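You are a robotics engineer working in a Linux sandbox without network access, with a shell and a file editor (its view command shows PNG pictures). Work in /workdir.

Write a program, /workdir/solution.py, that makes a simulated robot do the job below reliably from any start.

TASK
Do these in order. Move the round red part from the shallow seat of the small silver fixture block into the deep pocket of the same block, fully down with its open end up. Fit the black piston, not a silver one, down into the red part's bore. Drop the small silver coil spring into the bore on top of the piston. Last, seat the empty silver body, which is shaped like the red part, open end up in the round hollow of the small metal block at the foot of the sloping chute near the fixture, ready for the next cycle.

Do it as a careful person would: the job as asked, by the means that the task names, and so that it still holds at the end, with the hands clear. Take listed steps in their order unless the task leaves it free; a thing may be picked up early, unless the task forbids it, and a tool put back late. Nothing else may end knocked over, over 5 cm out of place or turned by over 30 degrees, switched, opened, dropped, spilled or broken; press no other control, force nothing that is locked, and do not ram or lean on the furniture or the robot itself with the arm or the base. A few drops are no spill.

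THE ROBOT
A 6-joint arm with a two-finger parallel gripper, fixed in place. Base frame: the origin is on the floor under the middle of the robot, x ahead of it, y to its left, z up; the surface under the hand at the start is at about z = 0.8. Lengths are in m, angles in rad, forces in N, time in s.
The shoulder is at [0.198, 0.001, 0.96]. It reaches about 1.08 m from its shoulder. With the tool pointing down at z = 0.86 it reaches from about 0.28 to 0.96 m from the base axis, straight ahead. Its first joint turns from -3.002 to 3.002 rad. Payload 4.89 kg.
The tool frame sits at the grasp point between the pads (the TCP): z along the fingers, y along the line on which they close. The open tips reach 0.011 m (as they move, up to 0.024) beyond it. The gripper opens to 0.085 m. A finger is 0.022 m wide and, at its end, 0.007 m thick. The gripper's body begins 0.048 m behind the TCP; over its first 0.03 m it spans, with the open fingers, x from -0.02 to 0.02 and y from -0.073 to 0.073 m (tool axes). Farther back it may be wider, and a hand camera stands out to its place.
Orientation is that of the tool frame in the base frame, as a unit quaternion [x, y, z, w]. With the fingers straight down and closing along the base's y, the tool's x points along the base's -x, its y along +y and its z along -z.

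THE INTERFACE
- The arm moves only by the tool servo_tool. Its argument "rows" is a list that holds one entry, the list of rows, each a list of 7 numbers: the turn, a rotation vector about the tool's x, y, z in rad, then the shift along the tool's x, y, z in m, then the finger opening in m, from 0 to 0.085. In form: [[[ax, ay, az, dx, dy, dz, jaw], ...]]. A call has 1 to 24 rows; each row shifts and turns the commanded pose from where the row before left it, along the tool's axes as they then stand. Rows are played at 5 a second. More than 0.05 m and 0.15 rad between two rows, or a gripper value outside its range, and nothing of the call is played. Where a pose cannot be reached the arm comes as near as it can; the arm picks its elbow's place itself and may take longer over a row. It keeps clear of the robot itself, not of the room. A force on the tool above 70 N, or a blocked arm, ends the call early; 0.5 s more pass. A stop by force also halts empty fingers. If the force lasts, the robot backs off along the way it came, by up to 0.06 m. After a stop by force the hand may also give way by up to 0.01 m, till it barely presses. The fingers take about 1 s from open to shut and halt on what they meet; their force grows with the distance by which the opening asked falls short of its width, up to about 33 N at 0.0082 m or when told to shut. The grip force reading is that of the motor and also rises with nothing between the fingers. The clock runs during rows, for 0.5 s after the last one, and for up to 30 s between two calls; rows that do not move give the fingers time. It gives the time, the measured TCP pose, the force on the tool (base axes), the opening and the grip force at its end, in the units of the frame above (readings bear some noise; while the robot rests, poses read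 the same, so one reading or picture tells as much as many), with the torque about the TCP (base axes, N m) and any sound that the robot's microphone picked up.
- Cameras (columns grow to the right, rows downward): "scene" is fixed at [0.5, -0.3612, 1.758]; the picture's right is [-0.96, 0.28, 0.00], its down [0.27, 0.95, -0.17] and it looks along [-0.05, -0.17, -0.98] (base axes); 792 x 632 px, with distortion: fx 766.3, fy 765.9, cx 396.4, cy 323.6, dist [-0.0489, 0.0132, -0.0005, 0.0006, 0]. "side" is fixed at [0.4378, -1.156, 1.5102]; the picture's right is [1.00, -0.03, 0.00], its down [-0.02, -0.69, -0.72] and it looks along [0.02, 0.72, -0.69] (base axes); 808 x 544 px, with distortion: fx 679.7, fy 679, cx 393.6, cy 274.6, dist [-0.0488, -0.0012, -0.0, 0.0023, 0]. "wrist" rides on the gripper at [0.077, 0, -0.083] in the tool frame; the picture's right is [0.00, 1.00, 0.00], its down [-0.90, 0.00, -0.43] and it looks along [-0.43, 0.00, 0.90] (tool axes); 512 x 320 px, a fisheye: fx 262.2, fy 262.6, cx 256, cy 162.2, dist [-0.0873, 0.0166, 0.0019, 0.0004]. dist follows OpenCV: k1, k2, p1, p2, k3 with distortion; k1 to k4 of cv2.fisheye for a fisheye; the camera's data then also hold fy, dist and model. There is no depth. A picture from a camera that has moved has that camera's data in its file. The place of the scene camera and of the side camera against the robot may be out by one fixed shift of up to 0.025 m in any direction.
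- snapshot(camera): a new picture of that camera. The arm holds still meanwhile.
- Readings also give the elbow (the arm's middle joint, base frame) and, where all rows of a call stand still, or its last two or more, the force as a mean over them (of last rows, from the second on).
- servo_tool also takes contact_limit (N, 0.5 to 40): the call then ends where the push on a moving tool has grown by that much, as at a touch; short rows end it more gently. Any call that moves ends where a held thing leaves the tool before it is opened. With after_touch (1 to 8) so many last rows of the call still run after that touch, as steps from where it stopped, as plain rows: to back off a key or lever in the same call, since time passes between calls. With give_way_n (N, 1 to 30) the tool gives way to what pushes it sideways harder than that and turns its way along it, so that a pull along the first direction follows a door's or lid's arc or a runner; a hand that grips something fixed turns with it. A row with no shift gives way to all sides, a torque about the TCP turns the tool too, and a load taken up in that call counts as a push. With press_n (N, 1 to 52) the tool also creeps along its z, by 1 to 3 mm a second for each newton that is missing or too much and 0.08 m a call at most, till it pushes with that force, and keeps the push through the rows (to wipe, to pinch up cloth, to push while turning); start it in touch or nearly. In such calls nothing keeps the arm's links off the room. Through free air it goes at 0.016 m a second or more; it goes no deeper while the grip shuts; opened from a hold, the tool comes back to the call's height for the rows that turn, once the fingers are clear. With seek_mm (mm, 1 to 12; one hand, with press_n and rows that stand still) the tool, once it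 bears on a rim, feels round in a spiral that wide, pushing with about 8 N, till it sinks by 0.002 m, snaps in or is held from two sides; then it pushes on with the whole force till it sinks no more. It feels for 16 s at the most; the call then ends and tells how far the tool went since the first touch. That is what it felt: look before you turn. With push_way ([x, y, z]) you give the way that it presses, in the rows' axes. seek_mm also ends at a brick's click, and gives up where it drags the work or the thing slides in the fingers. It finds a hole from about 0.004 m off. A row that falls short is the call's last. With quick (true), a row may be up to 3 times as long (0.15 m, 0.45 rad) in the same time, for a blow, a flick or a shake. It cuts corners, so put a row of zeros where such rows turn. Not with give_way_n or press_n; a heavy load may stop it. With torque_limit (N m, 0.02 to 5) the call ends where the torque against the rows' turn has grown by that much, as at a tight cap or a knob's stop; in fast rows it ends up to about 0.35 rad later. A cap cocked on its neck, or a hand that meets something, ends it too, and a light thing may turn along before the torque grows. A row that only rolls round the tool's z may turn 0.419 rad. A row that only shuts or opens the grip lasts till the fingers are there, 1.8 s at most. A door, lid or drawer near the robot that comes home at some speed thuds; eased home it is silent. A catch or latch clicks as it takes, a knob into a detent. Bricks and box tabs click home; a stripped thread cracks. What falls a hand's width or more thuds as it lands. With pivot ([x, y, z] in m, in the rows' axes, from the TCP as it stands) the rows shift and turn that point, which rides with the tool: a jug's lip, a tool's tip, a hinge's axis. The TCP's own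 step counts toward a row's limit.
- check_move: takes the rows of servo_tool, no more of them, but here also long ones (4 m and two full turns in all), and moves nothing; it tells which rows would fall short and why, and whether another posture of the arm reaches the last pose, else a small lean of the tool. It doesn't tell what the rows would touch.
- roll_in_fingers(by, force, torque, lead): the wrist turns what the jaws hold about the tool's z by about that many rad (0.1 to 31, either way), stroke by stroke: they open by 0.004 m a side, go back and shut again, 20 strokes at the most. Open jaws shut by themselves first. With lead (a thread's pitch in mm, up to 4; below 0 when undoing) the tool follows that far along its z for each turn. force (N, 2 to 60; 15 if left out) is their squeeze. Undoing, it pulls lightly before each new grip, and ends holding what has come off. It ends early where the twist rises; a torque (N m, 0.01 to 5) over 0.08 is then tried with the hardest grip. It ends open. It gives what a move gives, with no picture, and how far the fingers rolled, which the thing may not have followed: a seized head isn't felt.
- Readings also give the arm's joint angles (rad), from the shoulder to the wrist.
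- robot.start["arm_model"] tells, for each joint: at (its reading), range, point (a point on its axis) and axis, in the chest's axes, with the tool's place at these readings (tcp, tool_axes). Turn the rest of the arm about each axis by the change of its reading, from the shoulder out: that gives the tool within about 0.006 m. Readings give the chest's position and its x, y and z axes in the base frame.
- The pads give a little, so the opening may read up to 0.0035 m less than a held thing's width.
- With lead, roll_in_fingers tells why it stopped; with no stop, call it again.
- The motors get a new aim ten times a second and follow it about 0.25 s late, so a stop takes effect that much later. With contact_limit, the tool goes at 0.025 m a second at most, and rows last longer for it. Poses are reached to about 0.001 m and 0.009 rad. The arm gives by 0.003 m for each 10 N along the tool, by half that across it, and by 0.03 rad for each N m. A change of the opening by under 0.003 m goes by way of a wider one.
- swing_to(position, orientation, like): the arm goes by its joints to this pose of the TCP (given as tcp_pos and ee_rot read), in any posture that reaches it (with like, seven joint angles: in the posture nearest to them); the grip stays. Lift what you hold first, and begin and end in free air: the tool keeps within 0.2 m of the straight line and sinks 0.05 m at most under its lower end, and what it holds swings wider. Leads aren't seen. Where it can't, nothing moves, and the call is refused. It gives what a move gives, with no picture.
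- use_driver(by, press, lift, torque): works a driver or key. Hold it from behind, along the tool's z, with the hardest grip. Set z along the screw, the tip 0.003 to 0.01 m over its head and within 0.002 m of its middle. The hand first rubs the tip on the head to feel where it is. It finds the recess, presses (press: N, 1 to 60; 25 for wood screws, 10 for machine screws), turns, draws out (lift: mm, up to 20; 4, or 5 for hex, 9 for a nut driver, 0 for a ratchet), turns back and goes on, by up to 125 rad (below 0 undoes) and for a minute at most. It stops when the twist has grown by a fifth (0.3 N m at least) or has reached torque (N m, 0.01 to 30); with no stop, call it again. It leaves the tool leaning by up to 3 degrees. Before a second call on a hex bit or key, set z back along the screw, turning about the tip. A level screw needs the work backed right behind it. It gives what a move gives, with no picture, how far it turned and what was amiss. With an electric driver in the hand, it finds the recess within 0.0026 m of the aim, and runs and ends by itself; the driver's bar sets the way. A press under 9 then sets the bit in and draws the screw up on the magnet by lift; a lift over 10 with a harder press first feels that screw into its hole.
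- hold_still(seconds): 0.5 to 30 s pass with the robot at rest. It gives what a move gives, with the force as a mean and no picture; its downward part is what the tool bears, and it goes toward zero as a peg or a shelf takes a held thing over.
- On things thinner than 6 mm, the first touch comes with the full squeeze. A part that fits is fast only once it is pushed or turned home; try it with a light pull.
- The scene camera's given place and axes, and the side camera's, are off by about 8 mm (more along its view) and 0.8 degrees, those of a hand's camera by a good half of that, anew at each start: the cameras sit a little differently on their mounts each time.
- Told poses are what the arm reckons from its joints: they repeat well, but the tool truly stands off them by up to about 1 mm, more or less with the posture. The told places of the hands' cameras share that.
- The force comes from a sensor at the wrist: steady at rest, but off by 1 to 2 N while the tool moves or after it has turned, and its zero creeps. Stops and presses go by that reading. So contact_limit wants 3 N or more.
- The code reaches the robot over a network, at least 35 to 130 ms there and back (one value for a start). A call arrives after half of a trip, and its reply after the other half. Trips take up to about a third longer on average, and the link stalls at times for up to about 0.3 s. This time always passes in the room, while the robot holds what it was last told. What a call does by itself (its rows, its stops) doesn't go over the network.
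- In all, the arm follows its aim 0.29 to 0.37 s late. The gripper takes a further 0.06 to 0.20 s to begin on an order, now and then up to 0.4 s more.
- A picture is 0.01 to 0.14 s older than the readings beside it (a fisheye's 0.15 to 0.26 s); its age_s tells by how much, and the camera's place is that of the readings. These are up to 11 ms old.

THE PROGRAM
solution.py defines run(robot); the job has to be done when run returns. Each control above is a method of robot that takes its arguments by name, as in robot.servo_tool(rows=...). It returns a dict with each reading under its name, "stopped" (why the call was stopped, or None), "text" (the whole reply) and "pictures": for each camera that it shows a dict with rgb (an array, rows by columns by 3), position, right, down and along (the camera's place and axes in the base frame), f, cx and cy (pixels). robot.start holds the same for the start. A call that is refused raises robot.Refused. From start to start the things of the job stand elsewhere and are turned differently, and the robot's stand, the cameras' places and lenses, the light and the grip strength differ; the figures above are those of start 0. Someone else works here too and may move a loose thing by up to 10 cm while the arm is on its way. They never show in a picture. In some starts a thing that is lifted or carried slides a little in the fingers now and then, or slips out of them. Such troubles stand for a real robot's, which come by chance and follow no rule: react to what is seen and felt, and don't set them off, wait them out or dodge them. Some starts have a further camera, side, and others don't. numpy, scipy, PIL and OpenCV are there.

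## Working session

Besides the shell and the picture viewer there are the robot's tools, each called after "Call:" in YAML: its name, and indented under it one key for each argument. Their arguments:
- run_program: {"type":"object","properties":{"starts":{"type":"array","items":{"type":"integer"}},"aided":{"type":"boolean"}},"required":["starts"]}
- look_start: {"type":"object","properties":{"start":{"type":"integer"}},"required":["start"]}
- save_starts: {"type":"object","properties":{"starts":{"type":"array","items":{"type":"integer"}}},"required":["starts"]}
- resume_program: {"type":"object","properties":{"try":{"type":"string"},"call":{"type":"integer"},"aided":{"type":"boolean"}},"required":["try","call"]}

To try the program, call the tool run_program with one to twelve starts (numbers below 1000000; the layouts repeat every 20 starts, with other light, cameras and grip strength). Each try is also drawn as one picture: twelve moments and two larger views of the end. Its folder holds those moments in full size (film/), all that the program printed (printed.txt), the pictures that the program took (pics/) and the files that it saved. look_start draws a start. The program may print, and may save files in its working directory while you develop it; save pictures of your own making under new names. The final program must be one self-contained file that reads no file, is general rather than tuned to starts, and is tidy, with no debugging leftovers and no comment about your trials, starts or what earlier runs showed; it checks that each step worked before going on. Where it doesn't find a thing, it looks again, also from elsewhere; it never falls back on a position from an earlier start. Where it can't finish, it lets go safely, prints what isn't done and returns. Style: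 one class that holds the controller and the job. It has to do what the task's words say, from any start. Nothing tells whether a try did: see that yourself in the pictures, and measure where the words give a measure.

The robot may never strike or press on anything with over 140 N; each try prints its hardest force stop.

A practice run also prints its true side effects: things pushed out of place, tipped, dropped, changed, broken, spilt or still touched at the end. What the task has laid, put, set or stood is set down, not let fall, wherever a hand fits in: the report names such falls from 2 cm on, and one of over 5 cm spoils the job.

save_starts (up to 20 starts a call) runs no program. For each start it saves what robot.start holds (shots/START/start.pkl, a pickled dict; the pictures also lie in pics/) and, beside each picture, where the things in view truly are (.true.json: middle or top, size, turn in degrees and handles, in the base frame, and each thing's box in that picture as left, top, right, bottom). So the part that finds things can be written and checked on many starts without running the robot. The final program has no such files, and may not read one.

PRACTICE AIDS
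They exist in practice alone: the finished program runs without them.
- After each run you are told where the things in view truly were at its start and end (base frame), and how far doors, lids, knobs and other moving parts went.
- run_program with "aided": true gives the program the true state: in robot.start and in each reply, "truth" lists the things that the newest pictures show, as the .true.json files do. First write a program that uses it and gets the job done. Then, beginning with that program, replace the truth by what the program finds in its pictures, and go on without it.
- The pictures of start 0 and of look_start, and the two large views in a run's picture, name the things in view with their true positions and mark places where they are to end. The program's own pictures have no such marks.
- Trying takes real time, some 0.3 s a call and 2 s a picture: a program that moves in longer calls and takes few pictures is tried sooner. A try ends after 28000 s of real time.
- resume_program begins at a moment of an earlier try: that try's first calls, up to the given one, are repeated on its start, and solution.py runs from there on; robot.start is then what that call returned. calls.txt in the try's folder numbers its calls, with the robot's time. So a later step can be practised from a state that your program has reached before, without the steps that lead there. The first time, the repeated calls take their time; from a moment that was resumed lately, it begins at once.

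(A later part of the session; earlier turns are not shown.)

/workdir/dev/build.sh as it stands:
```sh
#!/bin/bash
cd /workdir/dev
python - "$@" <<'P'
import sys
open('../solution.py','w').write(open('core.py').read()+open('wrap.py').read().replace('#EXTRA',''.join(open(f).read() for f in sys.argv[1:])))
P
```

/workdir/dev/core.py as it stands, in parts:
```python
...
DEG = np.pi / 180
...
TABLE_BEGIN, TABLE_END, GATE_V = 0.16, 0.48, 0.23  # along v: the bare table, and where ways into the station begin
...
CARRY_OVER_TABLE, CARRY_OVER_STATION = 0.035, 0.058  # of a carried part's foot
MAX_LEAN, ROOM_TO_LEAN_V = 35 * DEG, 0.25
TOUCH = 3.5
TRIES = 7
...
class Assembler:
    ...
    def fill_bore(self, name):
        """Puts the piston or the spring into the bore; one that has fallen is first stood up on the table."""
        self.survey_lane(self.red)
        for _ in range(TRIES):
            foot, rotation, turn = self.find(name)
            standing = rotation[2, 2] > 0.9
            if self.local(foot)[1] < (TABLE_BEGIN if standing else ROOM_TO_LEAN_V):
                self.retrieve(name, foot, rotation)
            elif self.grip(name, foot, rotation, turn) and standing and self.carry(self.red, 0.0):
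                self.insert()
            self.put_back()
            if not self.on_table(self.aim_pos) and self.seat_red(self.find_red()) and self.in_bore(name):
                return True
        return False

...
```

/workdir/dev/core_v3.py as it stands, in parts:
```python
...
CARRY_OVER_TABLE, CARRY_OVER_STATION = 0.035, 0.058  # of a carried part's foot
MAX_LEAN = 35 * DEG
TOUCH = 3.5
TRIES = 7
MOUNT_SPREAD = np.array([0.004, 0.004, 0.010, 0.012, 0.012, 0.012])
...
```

```bash
cd /workdir && grep -h "grip " runs/013*/printed.txt | cut -c1-160 | head -70; cat dev/wrap.py
```

```text
 grip red part #30 v7 -> True foot [ 0.3  0.  27. ] open 0.0400 TRUE [-0.5  0.6 28. ] t0
 grip black piston #68 v17 -> True foot [-212.2  331.5    0. ] open 0.0076 TRUE [-212.2  332.6    1. ] t1
 grip spring #113 v27 -> True foot [-230.   231.7    0. ] open 0.0160 TRUE [-230.   232.1    0.5] t0
 grip silver body #162 v41 -> True foot [-322.6  300.1    0. ] open 0.0400 TRUE [-323.   300.2    1. ] t0
 grip red part #27 v7 -> True foot [ 0.1  0.  27. ] open 0.0400 TRUE [ 0.   1.  26.3] t0
 grip black piston #66 v16 -> True foot [ 39.7 224.1  -0. ] open 0.0076 TRUE [ 40.1 224.6   0.3] t0
 grip spring #109 v26 -> True foot [175.3 220.7  -0. ] open 0.0157 TRUE [175.1 221.7  -0.2] t0
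 grip spring #156 v40 -> True foot [ 45.5 176.8   0. ] open 0.0157 TRUE [ 45.2 175.9  -0.2] t0
 grip silver body #207 v54 -> True foot [-196.4  359.7    0.8] open 0.0396 TRUE [-196.7  359.3   -0.7] t0
 grip silver body #224 v58 -> True foot [-72.8 333.3   0.4] open 0.0396 TRUE [-72.9 333.7  -0.7] t0
 grip red part #27 v7 -> True foot [ 0.  0. 27.] open 0.0400 TRUE [-0.1  0.6 26.7] t0
 grip black piston #74 v20 -> True foot [160.9 217.4  -0. ] open 0.0081 TRUE [160.5 217.4   0.7] t0
 grip spring #136 v38 -> True foot [-126.9  359.7   -0. ] open 0.0159 TRUE [-127.   359.5    0.2] t0
 grip silver body #184 v52 -> True foot [-104.6  428.2    0.5] open 0.0400 TRUE [-104.5  427.4    0.7] t0
 grip red part #29 v7 -> True foot [ 0.2 -0.  27. ] open 0.0400 TRUE [ 0.5  0.7 27.4] t0
 grip black piston #67 v17 -> True foot [130.1 345.2   0. ] open 0.0080 TRUE [130.2 345.5   0.4] t1
 grip spring #107 v27 -> True foot [-86.1 260.5  -0. ] open 0.0160 TRUE [-85.9 260.   -0.1] t0
 grip silver body #169 v46 -> True foot [-85.5 232.    0.3] open 0.0396 TRUE [-85.1 231.    0.4] t0
 grip red part #30 v7 -> True foot [-0.  0. 27.] open 0.0400 TRUE [ 0.5  0.6 28.1] t0
 grip black piston #65 v16 -> True foot [188.3 275.1   0. ] open 0.0081 TRUE [188.6 274.7   1.1] t0
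 grip black piston #86 v20 -> True foot [ 47.1 230.4   0. ] open 0.0075 TRUE [ 48.  229.8   1.1] t0
 grip spring #148 v39 -> True foot [ 69.  363.1   0. ] open 0.0161 TRUE [ 68.9 362.8   0.6] t0
 grip silver body #202 v53 -> True foot [-221.8  335.9    0.7] open 0.0395 TRUE [-221.7  334.4    1.1] t0
 grip red part #30 v7 -> True foot [ 0.2  0.  27. ] open 0.0400 TRUE [ 0.2 -0.3 27.7] t0
 grip black piston #71 v17 -> True foot [-10.7 434.6  -0. ] open 0.0081 TRUE [-11.  434.5   0.7] t1
 grip spring #111 v27 -> True foot [-65.3 217.6  -0. ] open 0.0160 TRUE [-65.2 217.    0.2] t0
 grip silver body #170 v45 -> True foot [-216.6  277.3   -0.4] open 0.0395 TRUE [-216.2  277.3    0.7] t0
 grip silver body #186 v49 -> True foot [-198.8  276.7    0.5] open 0.0395 TRUE [-198.6  276.8    0.7] t0
 grip red part #30 v7 -> True foot [-0.3 -0.  27. ] open 0.0400 TRUE [-0.6  0.7 27.5] t0
 grip black piston #84 v24 -> True foot [337.6 324.7   0. ] open 0.0081 TRUE [338.2 325.1   0.5] t0
 grip spring #136 v38 -> True foot [-267.9  224.8    0. ] open 0.0156 TRUE [-267.6  224.4   -0. ] t0
 grip spring #166 v46 -> True foot [ -1.7 276.2   8. ] open 0.0160 TRUE [  8.1 267.3   2. ] t90
 grip spring #187 v50 -> True foot [ -4.6 278.6   0. ] open 0.0160 TRUE [ -4.6 280.    8. ] t180
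 grip silver body #242 v66 -> True foot [-327.3  198.8    0.5] open 0.0396 TRUE [-326.9  198.8    0.5] t0
 grip red part #29 v7 -> True foot [-0.1 -0.  27. ] open 0.0399 TRUE [ 0.5  0.2 26.5] t0
 grip black piston #64 v16 -> True foot [ 19.  288.8   0. ] open 0.0076 TRUE [ 19.3 288.8   0.5] t0
 grip spring #107 v26 -> True foot [-92.7 231.8   0. ] open 0.0156 TRUE [-92.3 231.8  -0. ] t0
 grip spring #127 v30 -> True foot [ 41.7 187.7   0. ] open 0.0160 TRUE [ 41.6 187.7   8. ] t180
 grip silver body #179 v44 -> True foot [-101.9  404.8    0.2] open 0.0395 TRUE [-101.4  404.3    0.5] t0
 grip silver body #197 v48 -> True foot [-19.5 352.3   0.3] open 0.0399 TRUE [-19.2 352.3   0.5] t0
 grip red part #30 v7 -> True foot [-0.3 -0.  27. ] open 0.0399 TRUE [-1.7  0.6 27.1] t0
 grip black piston #67 v16 -> True foot [214.2 232.5   0. ] open 0.0080 TRUE [213.3 232.6   0.1] t1
 grip spring #130 v34 -> True foot [141.5 400.9   0. ] open 0.0160 TRUE [140.9 400.4  -0.4] t0
 grip silver body #182 v48 -> True foot [-251.9  344.5   -0.3] open 0.0399 TRUE [-252.4  345.1   -0.9] t0
 grip silver body #202 v52 -> True foot [-25.9 302.1  -0.3] open 0.0396 TRUE [-27.  302.6   0.1] t0
 grip red part #28 v7 -> True foot [-0.4  0.  27. ] open 0.0399 TRUE [-0.4  0.7 27.1] t0
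 grip black piston #65 v17 -> True foot [-256.4  334.2    0. ] open 0.0081 TRUE [-256.6  334.5    0.1] t0
 grip spring #118 v31 -> True foot [ 14.7 339.9   0. ] open 0.0159 TRUE [ 14.2 340.1  -0.4] t0
 grip silver body #173 v47 -> True foot [-323.7  260.3    0.1] open 0.0396 TRUE [-324.2  260.7    0.1] t0
 grip silver body #190 v51 -> True foot [115.9 222.8   0.2] open 0.0396 TRUE [115.7 222.3   0.1] t0
 grip red part #27 v7 -> True foot [-0.5  0.  27. ] open 0.0400 TRUE [-0.2  0.2 27.1] t0
 grip black piston #78 v21 -> True foot [-189.   371.4    0. ] open 0.0081 TRUE [-188.6  371.3    0.1] t1
 grip spring #127 v35 -> True foot [-60.8 356.4   0. ] open 0.0161 TRUE [-60.6 357.   -0.4] t0
 grip silver body #178 v49 -> True foot [-249.9  274.4    0.5] open 0.0395 TRUE [-249.7  274.1    0.1] t0
 grip silver body #195 v53 -> True foot [ 82.4 254.8   0.1] open 0.0395 TRUE [ 82.7 254.5   0.1] t0
 grip red part #27 v7 -> True foot [-0.1  0.  27. ] open 0.0400 TRUE [-0.9  1.  27.3] t0
 grip black piston #78 v21 -> True foot [174.2 295.8  -0. ] open 0.0075 TRUE [173.6 296.2   0.3] t1
 grip spring #118 v31 -> True foot [157.3 209.9   0. ] open 0.0161 TRUE [157.2 209.3  -0.2] t0
 grip silver body #171 v46 -> True foot [-110.4  235.3    0.4] open 0.0395 TRUE [-110.7  235.9   -0.7] t0


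import pickle, time
np.set_printoptions(precision=1, suppress=True, linewidth=200)
NAMES = {RED: 'red disc part', PISTON: 'wide plastic piston', SPRING: 'coil spring', BODY: 'wide-bore cylinder body', SILVER_PISTON: 'narrow aluminium piston'}
MID = {RED: .0125, BODY: .0125, PISTON: .0095, SPRING: .006}

class Spy:
    def __init__(s, robot):
        s.r = robot; s.start = robot.start; s.Refused = robot.Refused; s.T = {}; s.calls = []; s.note(robot.start, 'start', {})
    def note(s, o, name, args):
        for t in o.get('truth') or []: s.T[t['name']] = t
        s.calls.append(dict(name=name, args=args, **{k: v for k, v in o.items() if k not in ('pictures', 'truth')}, truth={k: v for k, v in s.T.items() if k in NAMES.values()}))
        if o.get('stopped') and 'as much as' not in o['stopped']: print('!! call', len(s.calls) - 1, o['stopped'][:90], s.d.local(np.array(o['tcp_pos'])) * 1e3 if s.d.origin is not None else '')
        return o
    def __getattr__(s, n):
        return lambda **k: s.note(getattr(s.r, n)(**k), n, k)

class Dev(Assembler):
    log = []; tags = []
    def look(s):
        v = super().look(); c = dict(v); c['tag'] = '/'.join(s.tags); c['truth'] = dict(s.robot.T); c['mount'] = s.mount.copy(); c['origin'] = s.origin; c['yaw'] = s.yaw; c['call'] = len(s.robot.calls) - 1; c['red'] = s.red
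        s.log.append(c); return v
    def show(s, x):
        if isinstance(x, (tuple, list)): return '(' + ' '.join(s.show(y) for y in x) + ')'
        if isinstance(x, dict): return 'V'
        if isinstance(x, np.ndarray) and x.shape == (3, 3): return 'tilt%.1f' % np.degrees(np.arccos(min(1, x[2, 2])))
        if isinstance(x, np.ndarray) and x.shape == (3,) and x[2] > .5: return str(s.local(x) * 1e3)
        return '%.3f' % x if isinstance(x, float) else str(x)
    def true(s, n):
        t = s.robot.T.get(NAMES.get(n))
        return '' if not t else 'TRUE %s t%d' % (s.local(np.array(t['centre']) - UP * MID[n]) * 1e3, t['tilt'])

def traced(name):
    f = getattr(Dev, name)
    def g(s, *a, **k):
        part = a[0] if a and isinstance(a[0], str) else s.held
        if name == 'put_back' and not s.held: return f(s, *a, **k)
        s.tags.append(name + (':' + part if part else '')); n0 = len(s.robot.calls)
        try: r = f(s, *a, **k)
        finally: s.tags.pop()
        extra = ''
        if name == 'lower_into': extra = 'touches %d foot %s' % (sum('as much as' in (c.get('stopped') or '') for c in s.robot.calls[n0:]), s.show(s.held_foot()))
        if name == 'calibrate': extra = '%s %.2f %s' % (s.origin * 1e3, np.degrees(s.yaw), s.mount * 1e3)
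        if name in ('grip', 'check_cup_in_hand', 'carry') and s.in_hand: extra = 'foot %s open %.4f' % (s.show(s.held_foot()), s.state['opening'])
        print(' ' * len(s.tags) + name, part or '', '#%d v%d' % (len(s.robot.calls) - 1, len(s.log)), '->', s.show(r), extra, s.true(part or (RED if 'red' in name else BODY if 'body' in name else None)))
        return r
    setattr(Dev, name, g)

#EXTRA
for n in 'calibrate find_nest find_red fit_cup examine find_fallen find retrieve grip carry put_back lower_into check_cup_in_hand in_bore move_red fill_bore ready_body'.split(): traced(n)

def run(robot):
    spy = Spy(robot); d = spy.d = Dev(spy); t0 = time.process_time()
    try: d.run()
    finally:
        print('END t', d.state['t'], 'cpu', round(time.process_time() - t0), 'calls', len(spy.calls), 'views', len(d.log))
        pickle.dump(d.log, open('log.pkl', 'wb')); pickle.dump(spy.calls, open('calls.pkl', 'wb'))
        print('\n' * 3000)
```

```bash
cd /workdir && cp dev/core.py dev/core_v4.py && python - <<'P'
s=open('dev/core.py').read()
s=s.replace("MAX_LEAN, ROOM_TO_LEAN_V = 35 * DEG, 0.25\n","MAX_LEAN = 35 * DEG\nROOM_TO_TURN_V, ROOM_TO_LEAN_V = 0.172, 0.25  # from where on the station leaves the hand that freedom\n")
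s=s.replace("(TABLE_BEGIN if standing else ROOM_TO_LEAN_V)","(ROOM_TO_TURN_V if standing else ROOM_TO_LEAN_V)")
open('dev/core.py','w').write(s)
P
diff dev/core_v4.py dev/core.py; awk 'length>120' dev/core.py; python -m pyflakes dev/core.py 2>&1 | head; cp dev/core.py solution.py; python -c "import solution"
```

```text
44c44,45
< MAX_LEAN, ROOM_TO_LEAN_V = 35 * DEG, 0.25
---
> MAX_LEAN = 35 * DEG
> ROOM_TO_TURN_V, ROOM_TO_LEAN_V = 0.172, 0.25  # from where on the station leaves the hand that freedom
888c889
<             if self.local(foot)[1] < (TABLE_BEGIN if standing else ROOM_TO_LEAN_V):
---
>             if self.local(foot)[1] < (ROOM_TO_TURN_V if standing else ROOM_TO_LEAN_V):
python3.13: No module named pyflakes
```

Call:
run_program:
  starts: [200,201,202,203,204,205,206,207,208,209]

```text
start 200: the program ran to its end; ended at 366 s after 229 calls; force stops 0; side effects: none; picture: runs/019_start200/film.png
truly, at the start (base frame, m): red disc part middle [0.57, -0.647, 0.839], turned -135.0 degrees; deep fixture pocket top [0.604, -0.614, 0.814], turned -135.0 degrees; wide plastic piston middle [0.567, -0.269, 0.809], turned 54.0 degrees; bore of the red disc part top [0.57, -0.647, 0.829], turned -135.0 degrees; coil spring middle [0.221, -0.678, 0.806], turned -124.0 degrees; wide-bore cylinder body middle [0.198, -0.738, 0.812], turned -34.0 degrees; pick-up nest top [0.703, -0.538, 0.83], turned 9.0 degrees; narrow aluminium piston middle [0.458, -0.351, 0.809], turned -135.0 degrees
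truly, at the end (base frame, m): red disc part middle [0.603, -0.614, 0.826], turned -134.0 degrees; deep fixture pocket top [0.604, -0.614, 0.814], turned -135.0 degrees; wide plastic piston middle [0.603, -0.613, 0.825], turned 54.0 degrees; bore of the red disc part top [0.603, -0.614, 0.816], turned -134.0 degrees; coil spring middle [0.603, -0.614, 0.825], turned -126.0 degrees; wide-bore cylinder body middle [0.703, -0.539, 0.842], turned 18.0 degrees; pick-up nest top [0.703, -0.538, 0.83], turned 9.0 degrees; narrow aluminium piston middle [0.458, -0.351, 0.809], turned -135.0 degrees; upper coils middle [0.603, -0.614, 0.833], slid to 0.0 (shut 0.0, open 0.008); clamp knob middle [0.842, -0.495, 0.818], turned to 0.0 degrees (shut 0.0, open 180.0)
truly, parts that move: upper coils slides from 0 (shut) to 8 (open) mm: 0 at the start, 0 to 0.1 on the way, 0 at the end; spring feeder slide slides from 0 (shut) to 66 (open) mm: 0 at the start, 0 to 0 on the way, 0 at the end; clamp knob turns from 0 (shut) to 180 (open) degrees: 0 at the start, 0 to 0 on the way, 0 at the end; slotted stop bar slides from 0 (shut) to 40 (open) mm: 0 at the start, 0 to 0 on the way, 0 at the end; cap pusher slides from 0 (shut) to 83 (open) mm: 0 at the start, 0 to 0 on the way, 0 at the end; height probe slides from 0 (shut) to 64 (open) mm: 0 at the start, 0 to 0 on the way, 0 at the end

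start 201: the program ran to its end; ended at 338 s after 204 calls; force stops 0; side effects: none; picture: runs/019_start201/film.png
truly, at the start (base frame, m): red disc part middle [0.57, -0.718, 0.839], turned -135.0 degrees; deep fixture pocket top [0.604, -0.685, 0.814], turned -135.0 degrees; wide plastic piston middle [0.38, -0.5, 0.809], turned 25.0 degrees; bore of the red disc part top [0.57, -0.718, 0.829], turned -135.0 degrees; coil spring middle [0.341, -0.619, 0.806], turned -32.0 degrees; wide-bore cylinder body middle [0.213, -0.503, 0.812], turned -35.0 degrees; pick-up nest top [0.703, -0.609, 0.83], turned 9.0 degrees; narrow aluminium piston middle [0.47, -0.329, 0.809], turned -135.0 degrees
truly, at the end (base frame, m): red disc part middle [0.603, -0.684, 0.826], turned -134.0 degrees; deep fixture pocket top [0.604, -0.685, 0.814], turned -135.0 degrees; wide plastic piston middle [0.603, -0.685, 0.825], turned 29.0 degrees; bore of the red disc part top [0.603, -0.684, 0.816], turned -134.0 degrees; coil spring middle [0.603, -0.685, 0.825], turned -36.0 degrees; wide-bore cylinder body middle [0.705, -0.61, 0.842], turned 19.0 degrees; pick-up nest top [0.703, -0.609, 0.83], turned 9.0 degrees; narrow aluminium piston middle [0.47, -0.329, 0.809], turned -135.0 degrees; upper coils middle [0.603, -0.685, 0.833], slid to 0.0 (shut 0.0, open 0.008); clamp knob middle [0.842, -0.566, 0.818], turned to 0.0 degrees (shut 0.0, open 180.0)
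truly, parts that move: upper coils slides from 0 (shut) to 8 (open) mm: 0 at the start, 0 to 0 on the way, 0 at the end; spring feeder slide slides from 0 (shut) to 66 (open) mm: 0 at the start, 0 to 0 on the way, 0 at the end; clamp knob turns from 0 (shut) to 180 (open) degrees: 0 at the start, 0 to 0 on the way, 0 at the end; slotted stop bar slides from 0 (shut) to 40 (open) mm: 0 at the start, 0 to 0 on the way, 0 at the end; height probe slides from 0 (shut) to 64 (open) mm: 0 at the start, 0 to 0 on the way, 0 at the end

start 202: the program ran to its end; ended at 434 s after 262 calls; force stops 0; side effects: none; picture: runs/019_start202/film.png
truly, at the start (base frame, m): red disc part middle [0.534, -0.683, 0.839], turned -135.0 degrees; deep fixture pocket top [0.568, -0.649, 0.814], turned -135.0 degrees; wide plastic piston middle [0.521, -0.367, 0.809], turned 71.0 degrees; bore of the red disc part top [0.534, -0.683, 0.829], turned -135.0 degrees; coil spring middle [0.351, -0.3, 0.806], turned 158.0 degrees; wide-bore cylinder body middle [0.113, -0.618, 0.812], turned -60.0 degrees; pick-up nest top [0.667, -0.574, 0.83], turned 9.0 degrees; upper coils middle [0.351, -0.3, 0.814], slid to 0.0 (shut 0.0, open 0.008); narrow aluminium piston middle [0.413, -0.396, 0.809], turned -135.0 degrees
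truly, at the end (base frame, m): red disc part middle [0.568, -0.649, 0.826], turned -135.0 degrees; deep fixture pocket top [0.568, -0.649, 0.814], turned -135.0 degrees; wide plastic piston middle [0.568, -0.649, 0.825], turned 52.0 degrees; bore of the red disc part top [0.568, -0.649, 0.816], turned -135.0 degrees; coil spring middle [0.569, -0.649, 0.825], turned 158.0 degrees; wide-bore cylinder body middle [0.669, -0.573, 0.842], turned 55.0 degrees; pick-up nest top [0.667, -0.574, 0.83], turned 9.0 degrees; narrow aluminium piston middle [0.413, -0.396, 0.809], turned -135.0 degrees; upper coils middle [0.569, -0.649, 0.833], slid to 0.0 (shut 0.0, open 0.008); clamp knob middle [0.806, -0.53, 0.818], turned to 0.0 degrees (shut 0.0, open 180.0)
truly, parts that move: upper coils slides from 0 (shut) to 8 (open) mm: 0 at the start, 0 to 0 on the way, 0 at the end; spring feeder slide slides from 0 (shut) to 66 (open) mm: 0 at the start, 0 to 0 on the way, 0 at the end; clamp knob turns from 0 (shut) to 180 (open) degrees: 0 at the start, 0 to 0 on the way, 0 at the end; slotted stop bar slides from 0 (shut) to 40 (open) mm: 0 at the start, 0 to 0 on the way, 0 at the end; height probe slides from 0 (shut) to 64 (open) mm: 0 at the start, 0 to 0 on the way, 0 at the end

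start 203: the program ran to its end; ended at 346 s after 212 calls; force stops 0; side effects: none; picture: runs/019_start203/film.png
truly, at the start (base frame, m): red disc part middle [0.499, -0.718, 0.839], turned -135.0 degrees; deep fixture pocket top [0.533, -0.685, 0.814], turned -135.0 degrees; wide plastic piston middle [0.082, -0.662, 0.809], turned -28.0 degrees; bore of the red disc part top [0.499, -0.718, 0.829], turned -135.0 degrees; coil spring middle [0.269, -0.467, 0.806], turned 135.0 degrees; wide-bore cylinder body middle [0.086, -0.762, 0.812], turned -148.0 degrees; pick-up nest top [0.632, -0.609, 0.83], turned 9.0 degrees; upper coils middle [0.269, -0.467, 0.814], slid to 0.0 (shut 0.0, open 0.008); narrow aluminium piston middle [0.327, -0.481, 0.809], turned -135.0 degrees
truly, at the end (base frame, m): red disc part middle [0.533, -0.684, 0.826], turned -135.0 degrees; deep fixture pocket top [0.533, -0.685, 0.814], turned -135.0 degrees; wide plastic piston middle [0.533, -0.685, 0.825], turned -29.0 degrees; bore of the red disc part top [0.533, -0.684, 0.816], turned -135.0 degrees; coil spring middle [0.533, -0.684, 0.825], turned 135.0 degrees; wide-bore cylinder body middle [0.634, -0.609, 0.842], turned -93.0 degrees; pick-up nest top [0.632, -0.609, 0.83], turned 9.0 degrees; narrow aluminium piston middle [0.327, -0.481, 0.809], turned -135.0 degrees; upper coils middle [0.533, -0.684, 0.833], slid to 0.0 (shut 0.0, open 0.008); clamp knob middle [0.771, -0.566, 0.818], turned to 0.0 degrees (shut 0.0, open 180.0)
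truly, parts that move: upper coils slides from 0 (shut) to 8 (open) mm: 0 at the start, 0 to 0 on the way, 0 at the end; spring feeder slide slides from 0 (shut) to 66 (open) mm: 0 at the start, 0 to 0 on the way, 0 at the end; clamp knob turns from 0 (shut) to 180 (open) degrees: 0 at the start, 0 to 0 on the way, 0 at the end; slotted stop bar slides from 0 (shut) to 40 (open) mm: 0 at the start, 0 to 0 on the way, 0 at the end; height probe slides from 0 (shut) to 64 (open) mm: 0 at the start, 0 to 0 on the way, 0 at the end; cap pusher slides from 0 (shut) to 83 (open) mm: 0 at the start, 0 to 0 on the way, 0 at the end

start 204: the program ran to its end; ended at 369 s after 222 calls; force stops 0; side effects: none; picture: runs/019_start204/film.png
truly, at the start (base frame, m): red disc part middle [0.534, -0.753, 0.839], turned -135.0 degrees; deep fixture pocket top [0.568, -0.72, 0.814], turned -135.0 degrees; wide plastic piston middle [0.081, -0.665, 0.809], turned 58.0 degrees; bore of the red disc part top [0.534, -0.753, 0.829], turned -135.0 degrees; coil spring middle [0.241, -0.543, 0.806], turned 48.0 degrees; wide-bore cylinder body middle [0.165, -0.735, 0.812], turned -21.0 degrees; pick-up nest top [0.667, -0.644, 0.83], turned 9.0 degrees
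truly, at the end (base frame, m): red disc part middle [0.568, -0.72, 0.826], turned -135.0 degrees; deep fixture pocket top [0.568, -0.72, 0.814], turned -135.0 degrees; wide plastic piston middle [0.568, -0.72, 0.825], turned 66.0 degrees; bore of the red disc part top [0.568, -0.72, 0.816], turned -135.0 degrees; wide-bore cylinder body middle [0.668, -0.644, 0.842], turned 33.0 degrees; pick-up nest top [0.667, -0.644, 0.83], turned 9.0 degrees; narrow aluminium piston middle [0.34, -0.54, 0.809], turned -135.0 degrees; upper coils middle [0.568, -0.72, 0.833], slid to 0.0 (shut 0.0, open 0.008); clamp knob middle [0.806, -0.601, 0.818], turned to 0.0 degrees (shut 0.0, open 180.0)
truly, parts that move: upper coils slides from 0 (shut) to 8 (open) mm: 0 at the start, 0 to 0.1 on the way, 0 at the end; spring feeder slide slides from 0 (shut) to 66 (open) mm: 0 at the start, 0 to 0 on the way, 0 at the end; clamp knob turns from 0 (shut) to 180 (open) degrees: 0 at the start, 0 to 0 on the way, 0 at the end; slotted stop bar slides from 0 (shut) to 40 (open) mm: 0 at the start, 0 to 0 on the way, 0 at the end; cap pusher slides from 0 (shut) to 83 (open) mm: 0 at the start, 0 to 0 on the way, 0 at the end; height probe slides from 0 (shut) to 64 (open) mm: 0 at the start, 0 to 0 on the way, 0 at the end

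start 205: the program ran to its end; ended at 437 s after 273 calls; force stops 0; side effects: none; picture: runs/019_start205/film.png
truly, at the start (base frame, m): red disc part middle [0.499, -0.718, 0.839], turned -135.0 degrees; deep fixture pocket top [0.533, -0.685, 0.814], turned -135.0 degrees; wide plastic piston middle [0.411, -0.33, 0.809], turned 32.0 degrees; bore of the red disc part top [0.499, -0.718, 0.829], turned -135.0 degrees; coil spring middle [0.463, -0.46, 0.806], turned -74.0 degrees; wide-bore cylinder body middle [0.255, -0.63, 0.812], turned 108.0 degrees; pick-up nest top [0.632, -0.609, 0.83], turned 9.0 degrees; upper coils middle [0.463, -0.46, 0.814], slid to 0.0 (shut 0.0, open 0.008); spring feeder slide middle [0.386, -0.844, 0.826], slid to 0.0 (shut 0.0, open 0.066)
truly, at the end (base frame, m): red disc part middle [0.533, -0.685, 0.826], turned -135.0 degrees; deep fixture pocket top [0.533, -0.685, 0.814], turned -135.0 degrees; wide plastic piston middle [0.533, -0.685, 0.825], turned 24.0 degrees; bore of the red disc part top [0.533, -0.685, 0.816], turned -135.0 degrees; coil spring middle [0.533, -0.685, 0.825], turned -81.0 degrees; wide-bore cylinder body middle [0.633, -0.609, 0.842], turned 162.0 degrees; pick-up nest top [0.632, -0.609, 0.83], turned 9.0 degrees; narrow aluminium piston middle [0.492, -0.317, 0.809], turned -135.0 degrees; upper coils middle [0.533, -0.685, 0.833], slid to 0.0 (shut 0.0, open 0.008); clamp knob middle [0.771, -0.566, 0.818], turned to 0.0 degrees (shut 0.0, open 180.0)
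truly, parts that move: upper coils slides from 0 (shut) to 8 (open) mm: 0 at the start, 0 to 0 on the way, 0 at the end; spring feeder slide slides from 0 (shut) to 66 (open) mm: 0 at the start, 0 to 0 on the way, 0 at the end; clamp knob turns from 0 (shut) to 180 (open) degrees: 0 at the start, 0 to 0 on the way, 0 at the end; slotted stop bar slides from 0 (shut) to 40 (open) mm: 0 at the start, 0 to 0 on the way, 0 at the end; height probe slides from 0 (shut) to 64 (open) mm: 0 at the start, 0 to 0 on the way, 0 at the end

start 206: the program ran to its end; ended at 375 s after 214 calls; force stops 0; side effects: none; picture: runs/019_start206/film.png
truly, at the start (base frame, m): red disc part middle [0.499, -0.718, 0.839], turned -135.0 degrees; deep fixture pocket top [0.533, -0.685, 0.814], turned -135.0 degrees; wide plastic piston middle [0.368, -0.472, 0.809], turned -134.0 degrees; bore of the red disc part top [0.499, -0.718, 0.829], turned -135.0 degrees; coil spring middle [0.277, -0.661, 0.806], turned -130.0 degrees; wide-bore cylinder body middle [0.087, -0.777, 0.812], turned -10.0 degrees; pick-up nest top [0.632, -0.609, 0.83], turned 9.0 degrees; upper coils middle [0.277, -0.661, 0.814], slid to 0.0 (shut 0.0, open 0.008)
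truly, at the end (base frame, m): red disc part middle [0.533, -0.684, 0.826], turned -135.0 degrees; deep fixture pocket top [0.533, -0.685, 0.814], turned -135.0 degrees; wide plastic piston middle [0.533, -0.685, 0.825], turned -119.0 degrees; bore of the red disc part top [0.533, -0.684, 0.816], turned -135.0 degrees; coil spring middle [0.533, -0.685, 0.825], turned -124.0 degrees; wide-bore cylinder body middle [0.633, -0.609, 0.842], turned 44.0 degrees; pick-up nest top [0.632, -0.609, 0.83], turned 9.0 degrees; narrow aluminium piston middle [0.382, -0.427, 0.809], turned -135.0 degrees; upper coils middle [0.533, -0.685, 0.833], slid to 0.0 (shut 0.0, open 0.008); clamp knob middle [0.771, -0.566, 0.818], turned to 0.0 degrees (shut 0.0, open 180.0)
truly, parts that move: upper coils slides from 0 (shut) to 8 (open) mm: 0 at the start, 0 to 0.1 on the way, 0 at the end; spring feeder slide slides from 0 (shut) to 66 (open) mm: 0 at the start, 0 to 0 on the way, 0 at the end; clamp knob turns from 0 (shut) to 180 (open) degrees: 0 at the start, 0 to 0 on the way, 0 at the end; slotted stop bar slides from 0 (shut) to 40 (open) mm: 0 at the start, 0 to 0 on the way, 0 at the end; cap pusher slides from 0 (shut) to 83 (open) mm: 0 at the start, 0 to 0 on the way, 0 at the end; height probe slides from 0 (shut) to 64 (open) mm: 0 at the start, 0 to 0 on the way, 0 at the end

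start 207: the program ran to its end; ended at 364 s after 211 calls; force stops 0; side effects: none; picture: runs/019_start207/film.png
truly, at the start (base frame, m): red disc part middle [0.534, -0.683, 0.839], turned -135.0 degrees; deep fixture pocket top [0.568, -0.649, 0.814], turned -135.0 degrees; wide plastic piston middle [0.455, -0.204, 0.809], turned 150.0 degrees; bore of the red disc part top [0.534, -0.683, 0.829], turned -135.0 degrees; coil spring middle [0.278, -0.575, 0.806], turned 101.0 degrees; wide-bore cylinder body middle [0.11, -0.687, 0.812], turned 120.0 degrees; pick-up nest top [0.667, -0.574, 0.83], turned 9.0 degrees; narrow aluminium piston middle [0.442, -0.301, 0.809], turned -135.0 degrees
truly, at the end (base frame, m): red disc part middle [0.568, -0.65, 0.826], turned -136.0 degrees; deep fixture pocket top [0.568, -0.649, 0.814], turned -135.0 degrees; wide plastic piston middle [0.568, -0.65, 0.825], turned 146.0 degrees; bore of the red disc part top [0.568, -0.65, 0.816], turned -136.0 degrees; wide-bore cylinder body middle [0.668, -0.574, 0.842], turned 175.0 degrees; pick-up nest top [0.667, -0.574, 0.83], turned 9.0 degrees; narrow aluminium piston middle [0.442, -0.301, 0.809], turned -135.0 degrees; upper coils middle [0.568, -0.65, 0.833], slid to 0.0 (shut 0.0, open 0.008); clamp knob middle [0.806, -0.531, 0.818], turned to 0.0 degrees (shut 0.0, open 180.0)
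truly, parts that move: upper coils slides from 0 (shut) to 8 (open) mm: 0 at the start, 0 to 0.1 on the way, 0 at the end; spring feeder slide slides from 0 (shut) to 66 (open) mm: 0 at the start, 0 to 0 on the way, 0 at the end; clamp knob turns from 0 (shut) to 180 (open) degrees: 0 at the start, 0 to 0 on the way, 0 at the end; slotted stop bar slides from 0 (shut) to 40 (open) mm: 0 at the start, 0 to 0 on the way, 0 at the end; height probe slides from 0 (shut) to 64 (open) mm: 0 at the start, 0 to 0 on the way, 0 at the end

start 208: the program ran to its end; ended at 890 s after 549 calls; force stops 0; side effects: none; picture: runs/019_start208/film.png
truly, at the start (base frame, m): red disc part middle [0.499, -0.718, 0.839], turned -135.0 degrees; deep fixture pocket top [0.533, -0.685, 0.814], turned -135.0 degrees; wide plastic piston middle [0.202, -0.638, 0.809], turned -145.0 degrees; bore of the red disc part top [0.499, -0.718, 0.829], turned -135.0 degrees; coil spring middle [0.05, -0.59, 0.806], turned 178.0 degrees; wide-bore cylinder body middle [0.215, -0.721, 0.812], turned -76.0 degrees; pick-up nest top [0.632, -0.609, 0.83], turned 9.0 degrees; upper coils middle [0.05, -0.59, 0.814], slid to 0.0 (shut 0.0, open 0.008)
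truly, at the end (base frame, m): red disc part middle [0.533, -0.685, 0.826], turned 127.0 degrees; deep fixture pocket top [0.533, -0.685, 0.814], turned -135.0 degrees; wide plastic piston middle [0.352, -0.666, 0.807], turned -41.0 degrees; bore of the red disc part top [0.533, -0.685, 0.816], turned 127.0 degrees; coil spring middle [0.05, -0.59, 0.806], turned 178.0 degrees; wide-bore cylinder body middle [0.215, -0.721, 0.812], turned -76.0 degrees; pick-up nest top [0.632, -0.609, 0.83], turned 9.0 degrees; narrow aluminium piston middle [0.388, -0.421, 0.809], turned -135.0 degrees; upper coils middle [0.05, -0.59, 0.814], slid to 0.0 (shut 0.0, open 0.008); spring feeder slide middle [0.386, -0.844, 0.826], slid to 0.0 (shut 0.0, open 0.066)
truly, parts that move: upper coils slides from 0 (shut) to 8 (open) mm: 0 at the start, 0 to 0 on the way, 0 at the end; spring feeder slide slides from 0 (shut) to 66 (open) mm: 0 at the start, 0 to 0 on the way, 0 at the end; clamp knob turns from 0 (shut) to 180 (open) degrees: 0 at the start, 0 to 0 on the way, 0 at the end; slotted stop bar slides from 0 (shut) to 40 (open) mm: 0 at the start, 0 to 0 on the way, 0 at the end; cap pusher slides from 0 (shut) to 83 (open) mm: 0 at the start, 0 to 0 on the way, 0 at the end; height probe slides from 0 (shut) to 64 (open) mm: 0 at the start, 0 to 0 on the way, 0 at the end
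Not done: black piston into the bore; spring onto the piston; silver body into the block at the chute

start 209: the program ran to its end; ended at 366 s after 225 calls; force stops 0; side effects: none; picture: runs/019_start209/film.png
truly, at the start (base frame, m): red disc part middle [0.57, -0.647, 0.839], turned -135.0 degrees; deep fixture pocket top [0.604, -0.614, 0.814], turned -135.0 degrees; wide plastic piston middle [0.322, -0.538, 0.809], turned 12.0 degrees; bore of the red disc part top [0.57, -0.647, 0.829], turned -135.0 degrees; coil spring middle [0.581, -0.303, 0.806], turned -98.0 degrees; wide-bore cylinder body middle [0.248, -0.407, 0.812], turned -40.0 degrees; pick-up nest top [0.703, -0.538, 0.83], turned 9.0 degrees; upper coils middle [0.581, -0.303, 0.814], slid to 0.0 (shut 0.0, open 0.008); narrow aluminium piston middle [0.54, -0.328, 0.809], turned -135.0 degrees
truly, at the end (base frame, m): red disc part middle [0.603, -0.614, 0.826], turned -135.0 degrees; deep fixture pocket top [0.604, -0.614, 0.814], turned -135.0 degrees; wide plastic piston middle [0.603, -0.615, 0.825], turned 15.0 degrees; bore of the red disc part top [0.603, -0.614, 0.816], turned -135.0 degrees; coil spring middle [0.604, -0.614, 0.825], turned -103.0 degrees; wide-bore cylinder body middle [0.704, -0.538, 0.842], turned 16.0 degrees; pick-up nest top [0.703, -0.538, 0.83], turned 9.0 degrees; narrow aluminium piston middle [0.54, -0.328, 0.809], turned -135.0 degrees; upper coils middle [0.604, -0.614, 0.833], slid to 0.0 (shut 0.0, open 0.008); clamp knob middle [0.842, -0.495, 0.818], turned to 0.0 degrees (shut 0.0, open 180.0)
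truly, parts that move: upper coils slides from 0 (shut) to 8 (open) mm: 0 at the start, 0 to 0 on the way, 0 at the end; spring feeder slide slides from 0 (shut) to 66 (open) mm: 0 at the start, 0 to 0 on the way, 0 at the end; clamp knob turns from 0 (shut) to 180 (open) degrees: 0 at the start, 0 to 0 on the way, 0 at the end; slotted stop bar slides from 0 (shut) to 40 (open) mm: 0 at the start, 0 to 0 on the way, 0 at the end; height probe slides from 0 (shut) to 64 (open) mm: 0 at the start, 0 to 0 on the way, 0 at the end
```

View /workdir/runs/019_start208/film.png

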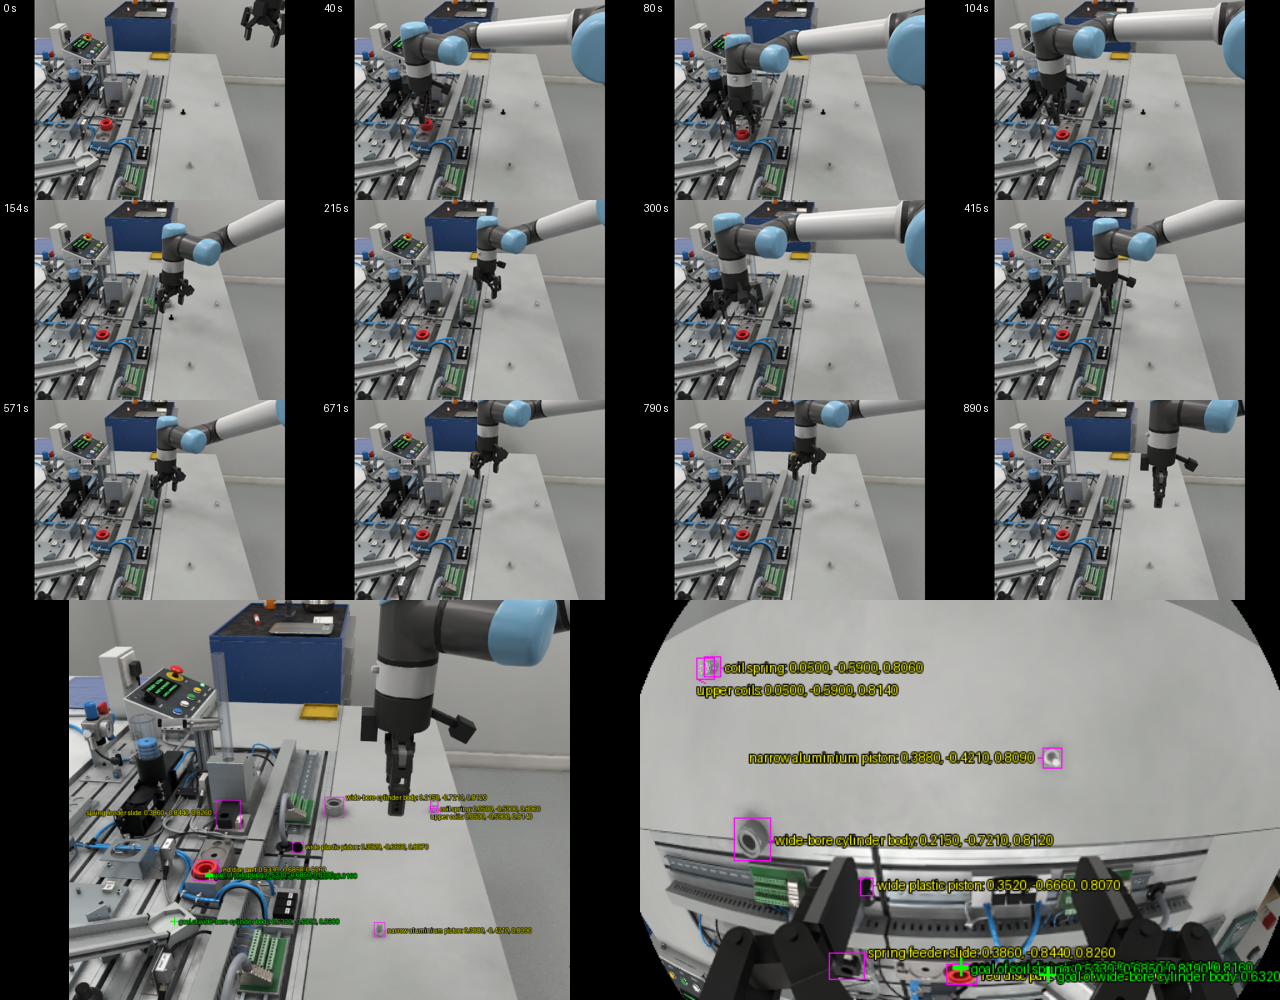

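```bash
cd /workdir && ls runs/019_start208 runs/019_start208/pics | head -30; ls runs/019_start208/pics | wc -l; sed -n 60,130p runs/019_start208/calls.txt | cut -c1-220
```

```text
runs/019_start208:
calls.txt
film
film.png
pics
printed.txt
solution.py

runs/019_start208/pics:
000_scene.json
000_scene.png
000_side.json
000_side.png
000_wrist.json
000_wrist.png
003_wrist.json
003_wrist.png
009_wrist.json
009_wrist.png
013_wrist.json
013_wrist.png
015_wrist.json
015_wrist.png
018_wrist.json
018_wrist.png
020_wrist.json
020_wrist.png
022_wrist.json
022_wrist.png
039_wrist.json
354
60 97.8 s servo_tool
61 99.1 s servo_tool
62 100.8 s servo_tool
63 102.3 s servo_tool
64 103.6 s servo_tool
65 104.7 s servo_tool
66 104.8 s snapshot
67 107.5 s servo_tool
68 108.6 s servo_tool
69 108.7 s snapshot
70 113.0 s servo_tool
71 113.0 s snapshot
72 115.7 s servo_tool
73 115.8 s snapshot
74 118.8 s servo_tool
75 122.1 s servo_tool
76 122.1 s snapshot
77 127.7 s servo_tool
78 127.7 s snapshot
79 131.0 s servo_tool
80 131.1 s snapshot
81 132.2 s servo_tool
82 134.1 s servo_tool
83 135.4 s servo_tool
84 135.5 s snapshot
85 138.0 s servo_tool
86 139.6 s servo_tool
87 139.6 s snapshot
88 143.1 s servo_tool
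89 143.2 s snapshot
90 145.5 s servo_tool
91 145.5 s snapshot
92 147.9 s servo_tool
93 149.7 s servo_tool
94 149.7 s snapshot
95 152.2 s servo_tool
96 153.7 s servo_tool
97 153.8 s snapshot
98 157.3 s servo_tool
99 157.3 s snapshot
100 159.7 s servo_tool
101 159.7 s snapshot
102 161.8 s servo_tool
103 163.0 s servo_tool
104 164.1 s servo_tool
105 165.2 s servo_tool
106 166.3 s servo_tool
107 168.6 s servo_tool
108 170.5 s servo_tool
109 172.1 s servo_tool
110 174.4 s servo_tool
111 175.5 s servo_tool
112 178.3 s servo_tool
113 179.9 s hold_still
114 181.0 s servo_tool
115 182.1 s servo_tool
116 182.1 s snapshot
117 184.8 s servo_tool
118 186.0 s servo_tool
119 186.0 s snapshot
120 190.3 s servo_tool
121 190.4 s snapshot
122 193.1 s servo_tool
123 193.1 s snapshot
124 198.4 s servo_tool
125 198.4 s snapshot
126 201.9 s servo_tool
127 202.0 s snapshot
128 203.3 s servo_tool
129 205.4 s servo_tool
130 206.7 s servo_tool
```

```bash
cd /workdir && dev/build.sh && cat dev/off.py | head -40; cat dev/calls.py; cat dev/ev.py
```

```text
import pickle,types,glob,sys,importlib
import numpy as np, cv2
from cam import start
import core
NAMES = dict(red='red disc part', piston='wide plastic piston', spring='coil spring', body='wide-bore cylinder body', other='narrow aluminium piston')
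_s=start(0)
def agent(v=None):
    a=core.Assembler(types.SimpleNamespace(start=_s))
    if v is not None: a.mount=v['mount'].copy(); a.origin=v['origin']; a.yaw=v['yaw']
    return a
def logs(pat):
    for d in sorted(glob.glob('/workdir/runs/'+pat),key=lambda d:(d.split('/')[-1][:3],int(d.split('start')[-1].split('_')[0]))):
        try: yield d.split('/')[-1],pickle.load(open(d+'/log.pkl','rb'))
        except FileNotFoundError: pass
def sheet(ims,nc,name='/workdir/dev/a.png'):
    ims=list(ims)
    while len(ims)%nc: ims.append(ims[0]*0)
    cv2.imwrite(name,np.vstack([np.hstack(ims[i:i+nc]) for i in range(0,len(ims),nc)]))
def crop(v,px,half,sc):
    M=np.array([[sc,0,(half-px[0])*sc],[0,sc,(half-px[1])*sc]],float)
    return cv2.warpAffine(v['rgb'][...,::-1].copy(),M,(int(2*half*sc),int(2*half*sc)),flags=cv2.INTER_CUBIC)
import sys,pickle,numpy as np
from scipy.spatial.transform import Rotation as Rot
C=pickle.load(open(sys.argv[1]+'/calls.pkl','rb')); a,b=int(sys.argv[2]),int(sys.argv[3])
for i in range(a,min(b,len(C))):
    c=C[i]
    if 'tcp_pos' not in c: continue
    t=[v for k,v in c['truth'].items() if sys.argv[4] in k]
    print(i,c['t'],c['tcp_pos'],c['ee_rot'][2:],c['wrist_force'],c['opening'],c['finger_force'],(c['stopped'] or '')[11:35],[(x['centre'],x['tilt']) for x in t])
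import sys,re,numpy as np
for d in sys.argv[1:]:
    L=[l.strip() for l in open(d+'/printed.txt') if l.strip()]
    print('==',d[5:],L[-1] if L else '', 'rej',sum(l.startswith('examine') and 'None' in l for l in L))
    for l in L:
        w=l.split()[0]; show=False
        V=[np.array(x.split(),float) for x in re.findall(r'\[([-\d. e]+)\]',l)]
        if w in('!!','Stopped:','Not','Traceback','>>') or 'False' in l or w=='put_back': show=True
        if w=='lower_into':
            n=int(re.search(r'touches (\d+)',l)[1]); show|=n>(1 if 'red' in l or 'body' in l else 0)
        if w in('find','grip','carry','check_cup_in_hand','lower_into','find_red') and 'TRUE' in l and len(V)>1:
            show|=abs(V[-1]-V[-2]+[0,0,.5]).max()>2.2 or int(l.split(' t')[-1])>2
        if w=='examine' and 'None' in l and 'spring' not in l: show=True
        if w in('find_fallen','retrieve'): show=True
        if w=='fit_cup': show|=float(re.search(r'\((\S+)',l)[1])<.6 or float(re.search(r'tilt([\d.]+)',l)[1])>2.5
        if show: print('  ',re.sub(r' +',' ',l)[:150])
```

Call:
run_program:
  starts: [208]
  aided: true

```text
start 208: the program ran to its end; ended at 393 s after 241 calls; force stops 0; side effects: none; picture: runs/020_start208/film.png
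truly, at the start (base frame, m): red disc part middle [0.499, -0.718, 0.839], turned -135.0 degrees; deep fixture pocket top [0.533, -0.685, 0.814], turned -135.0 degrees; wide plastic piston middle [0.202, -0.638, 0.809], turned -145.0 degrees; bore of the red disc part top [0.499, -0.718, 0.829], turned -135.0 degrees; coil spring middle [0.05, -0.59, 0.806], turned 178.0 degrees; wide-bore cylinder body middle [0.215, -0.721, 0.812], turned -76.0 degrees; pick-up nest top [0.632, -0.609, 0.83], turned 9.0 degrees; upper coils middle [0.05, -0.59, 0.814], slid to 0.0 (shut 0.0, open 0.008)
truly, at the end (base frame, m): red disc part middle [0.533, -0.684, 0.826], turned -135.0 degrees; deep fixture pocket top [0.533, -0.685, 0.814], turned -135.0 degrees; wide plastic piston middle [0.533, -0.685, 0.825], turned -155.0 degrees; bore of the red disc part top [0.533, -0.684, 0.816], turned -135.0 degrees; coil spring middle [0.533, -0.684, 0.825], turned 175.0 degrees; wide-bore cylinder body middle [0.633, -0.609, 0.842], turned 21.0 degrees; pick-up nest top [0.632, -0.609, 0.83], turned 9.0 degrees; narrow aluminium piston middle [0.388, -0.421, 0.809], turned -135.0 degrees; upper coils middle [0.533, -0.684, 0.833], slid to 0.0 (shut 0.0, open 0.008); clamp knob middle [0.771, -0.566, 0.818], turned to 0.0 degrees (shut 0.0, open 180.0)
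truly, parts that move: upper coils slides from 0 (shut) to 8 (open) mm: 0 at the start, 0 to 0 on the way, 0 at the end; spring feeder slide slides from 0 (shut) to 66 (open) mm: 0 at the start, 0 to 0 on the way, 0 at the end; clamp knob turns from 0 (shut) to 180 (open) degrees: 0 at the start, 0 to 0 on the way, 0 at the end; slotted stop bar slides from 0 (shut) to 40 (open) mm: 0 at the start, 0 to 0 on the way, 0 at the end; height probe slides from 0 (shut) to 64 (open) mm: 0 at the start, 0 to 0 on the way, 0 at the end; cap pusher slides from 0 (shut) to 83 (open) mm: 0 at the start, 0 to 0 on the way, 0 at the end
```

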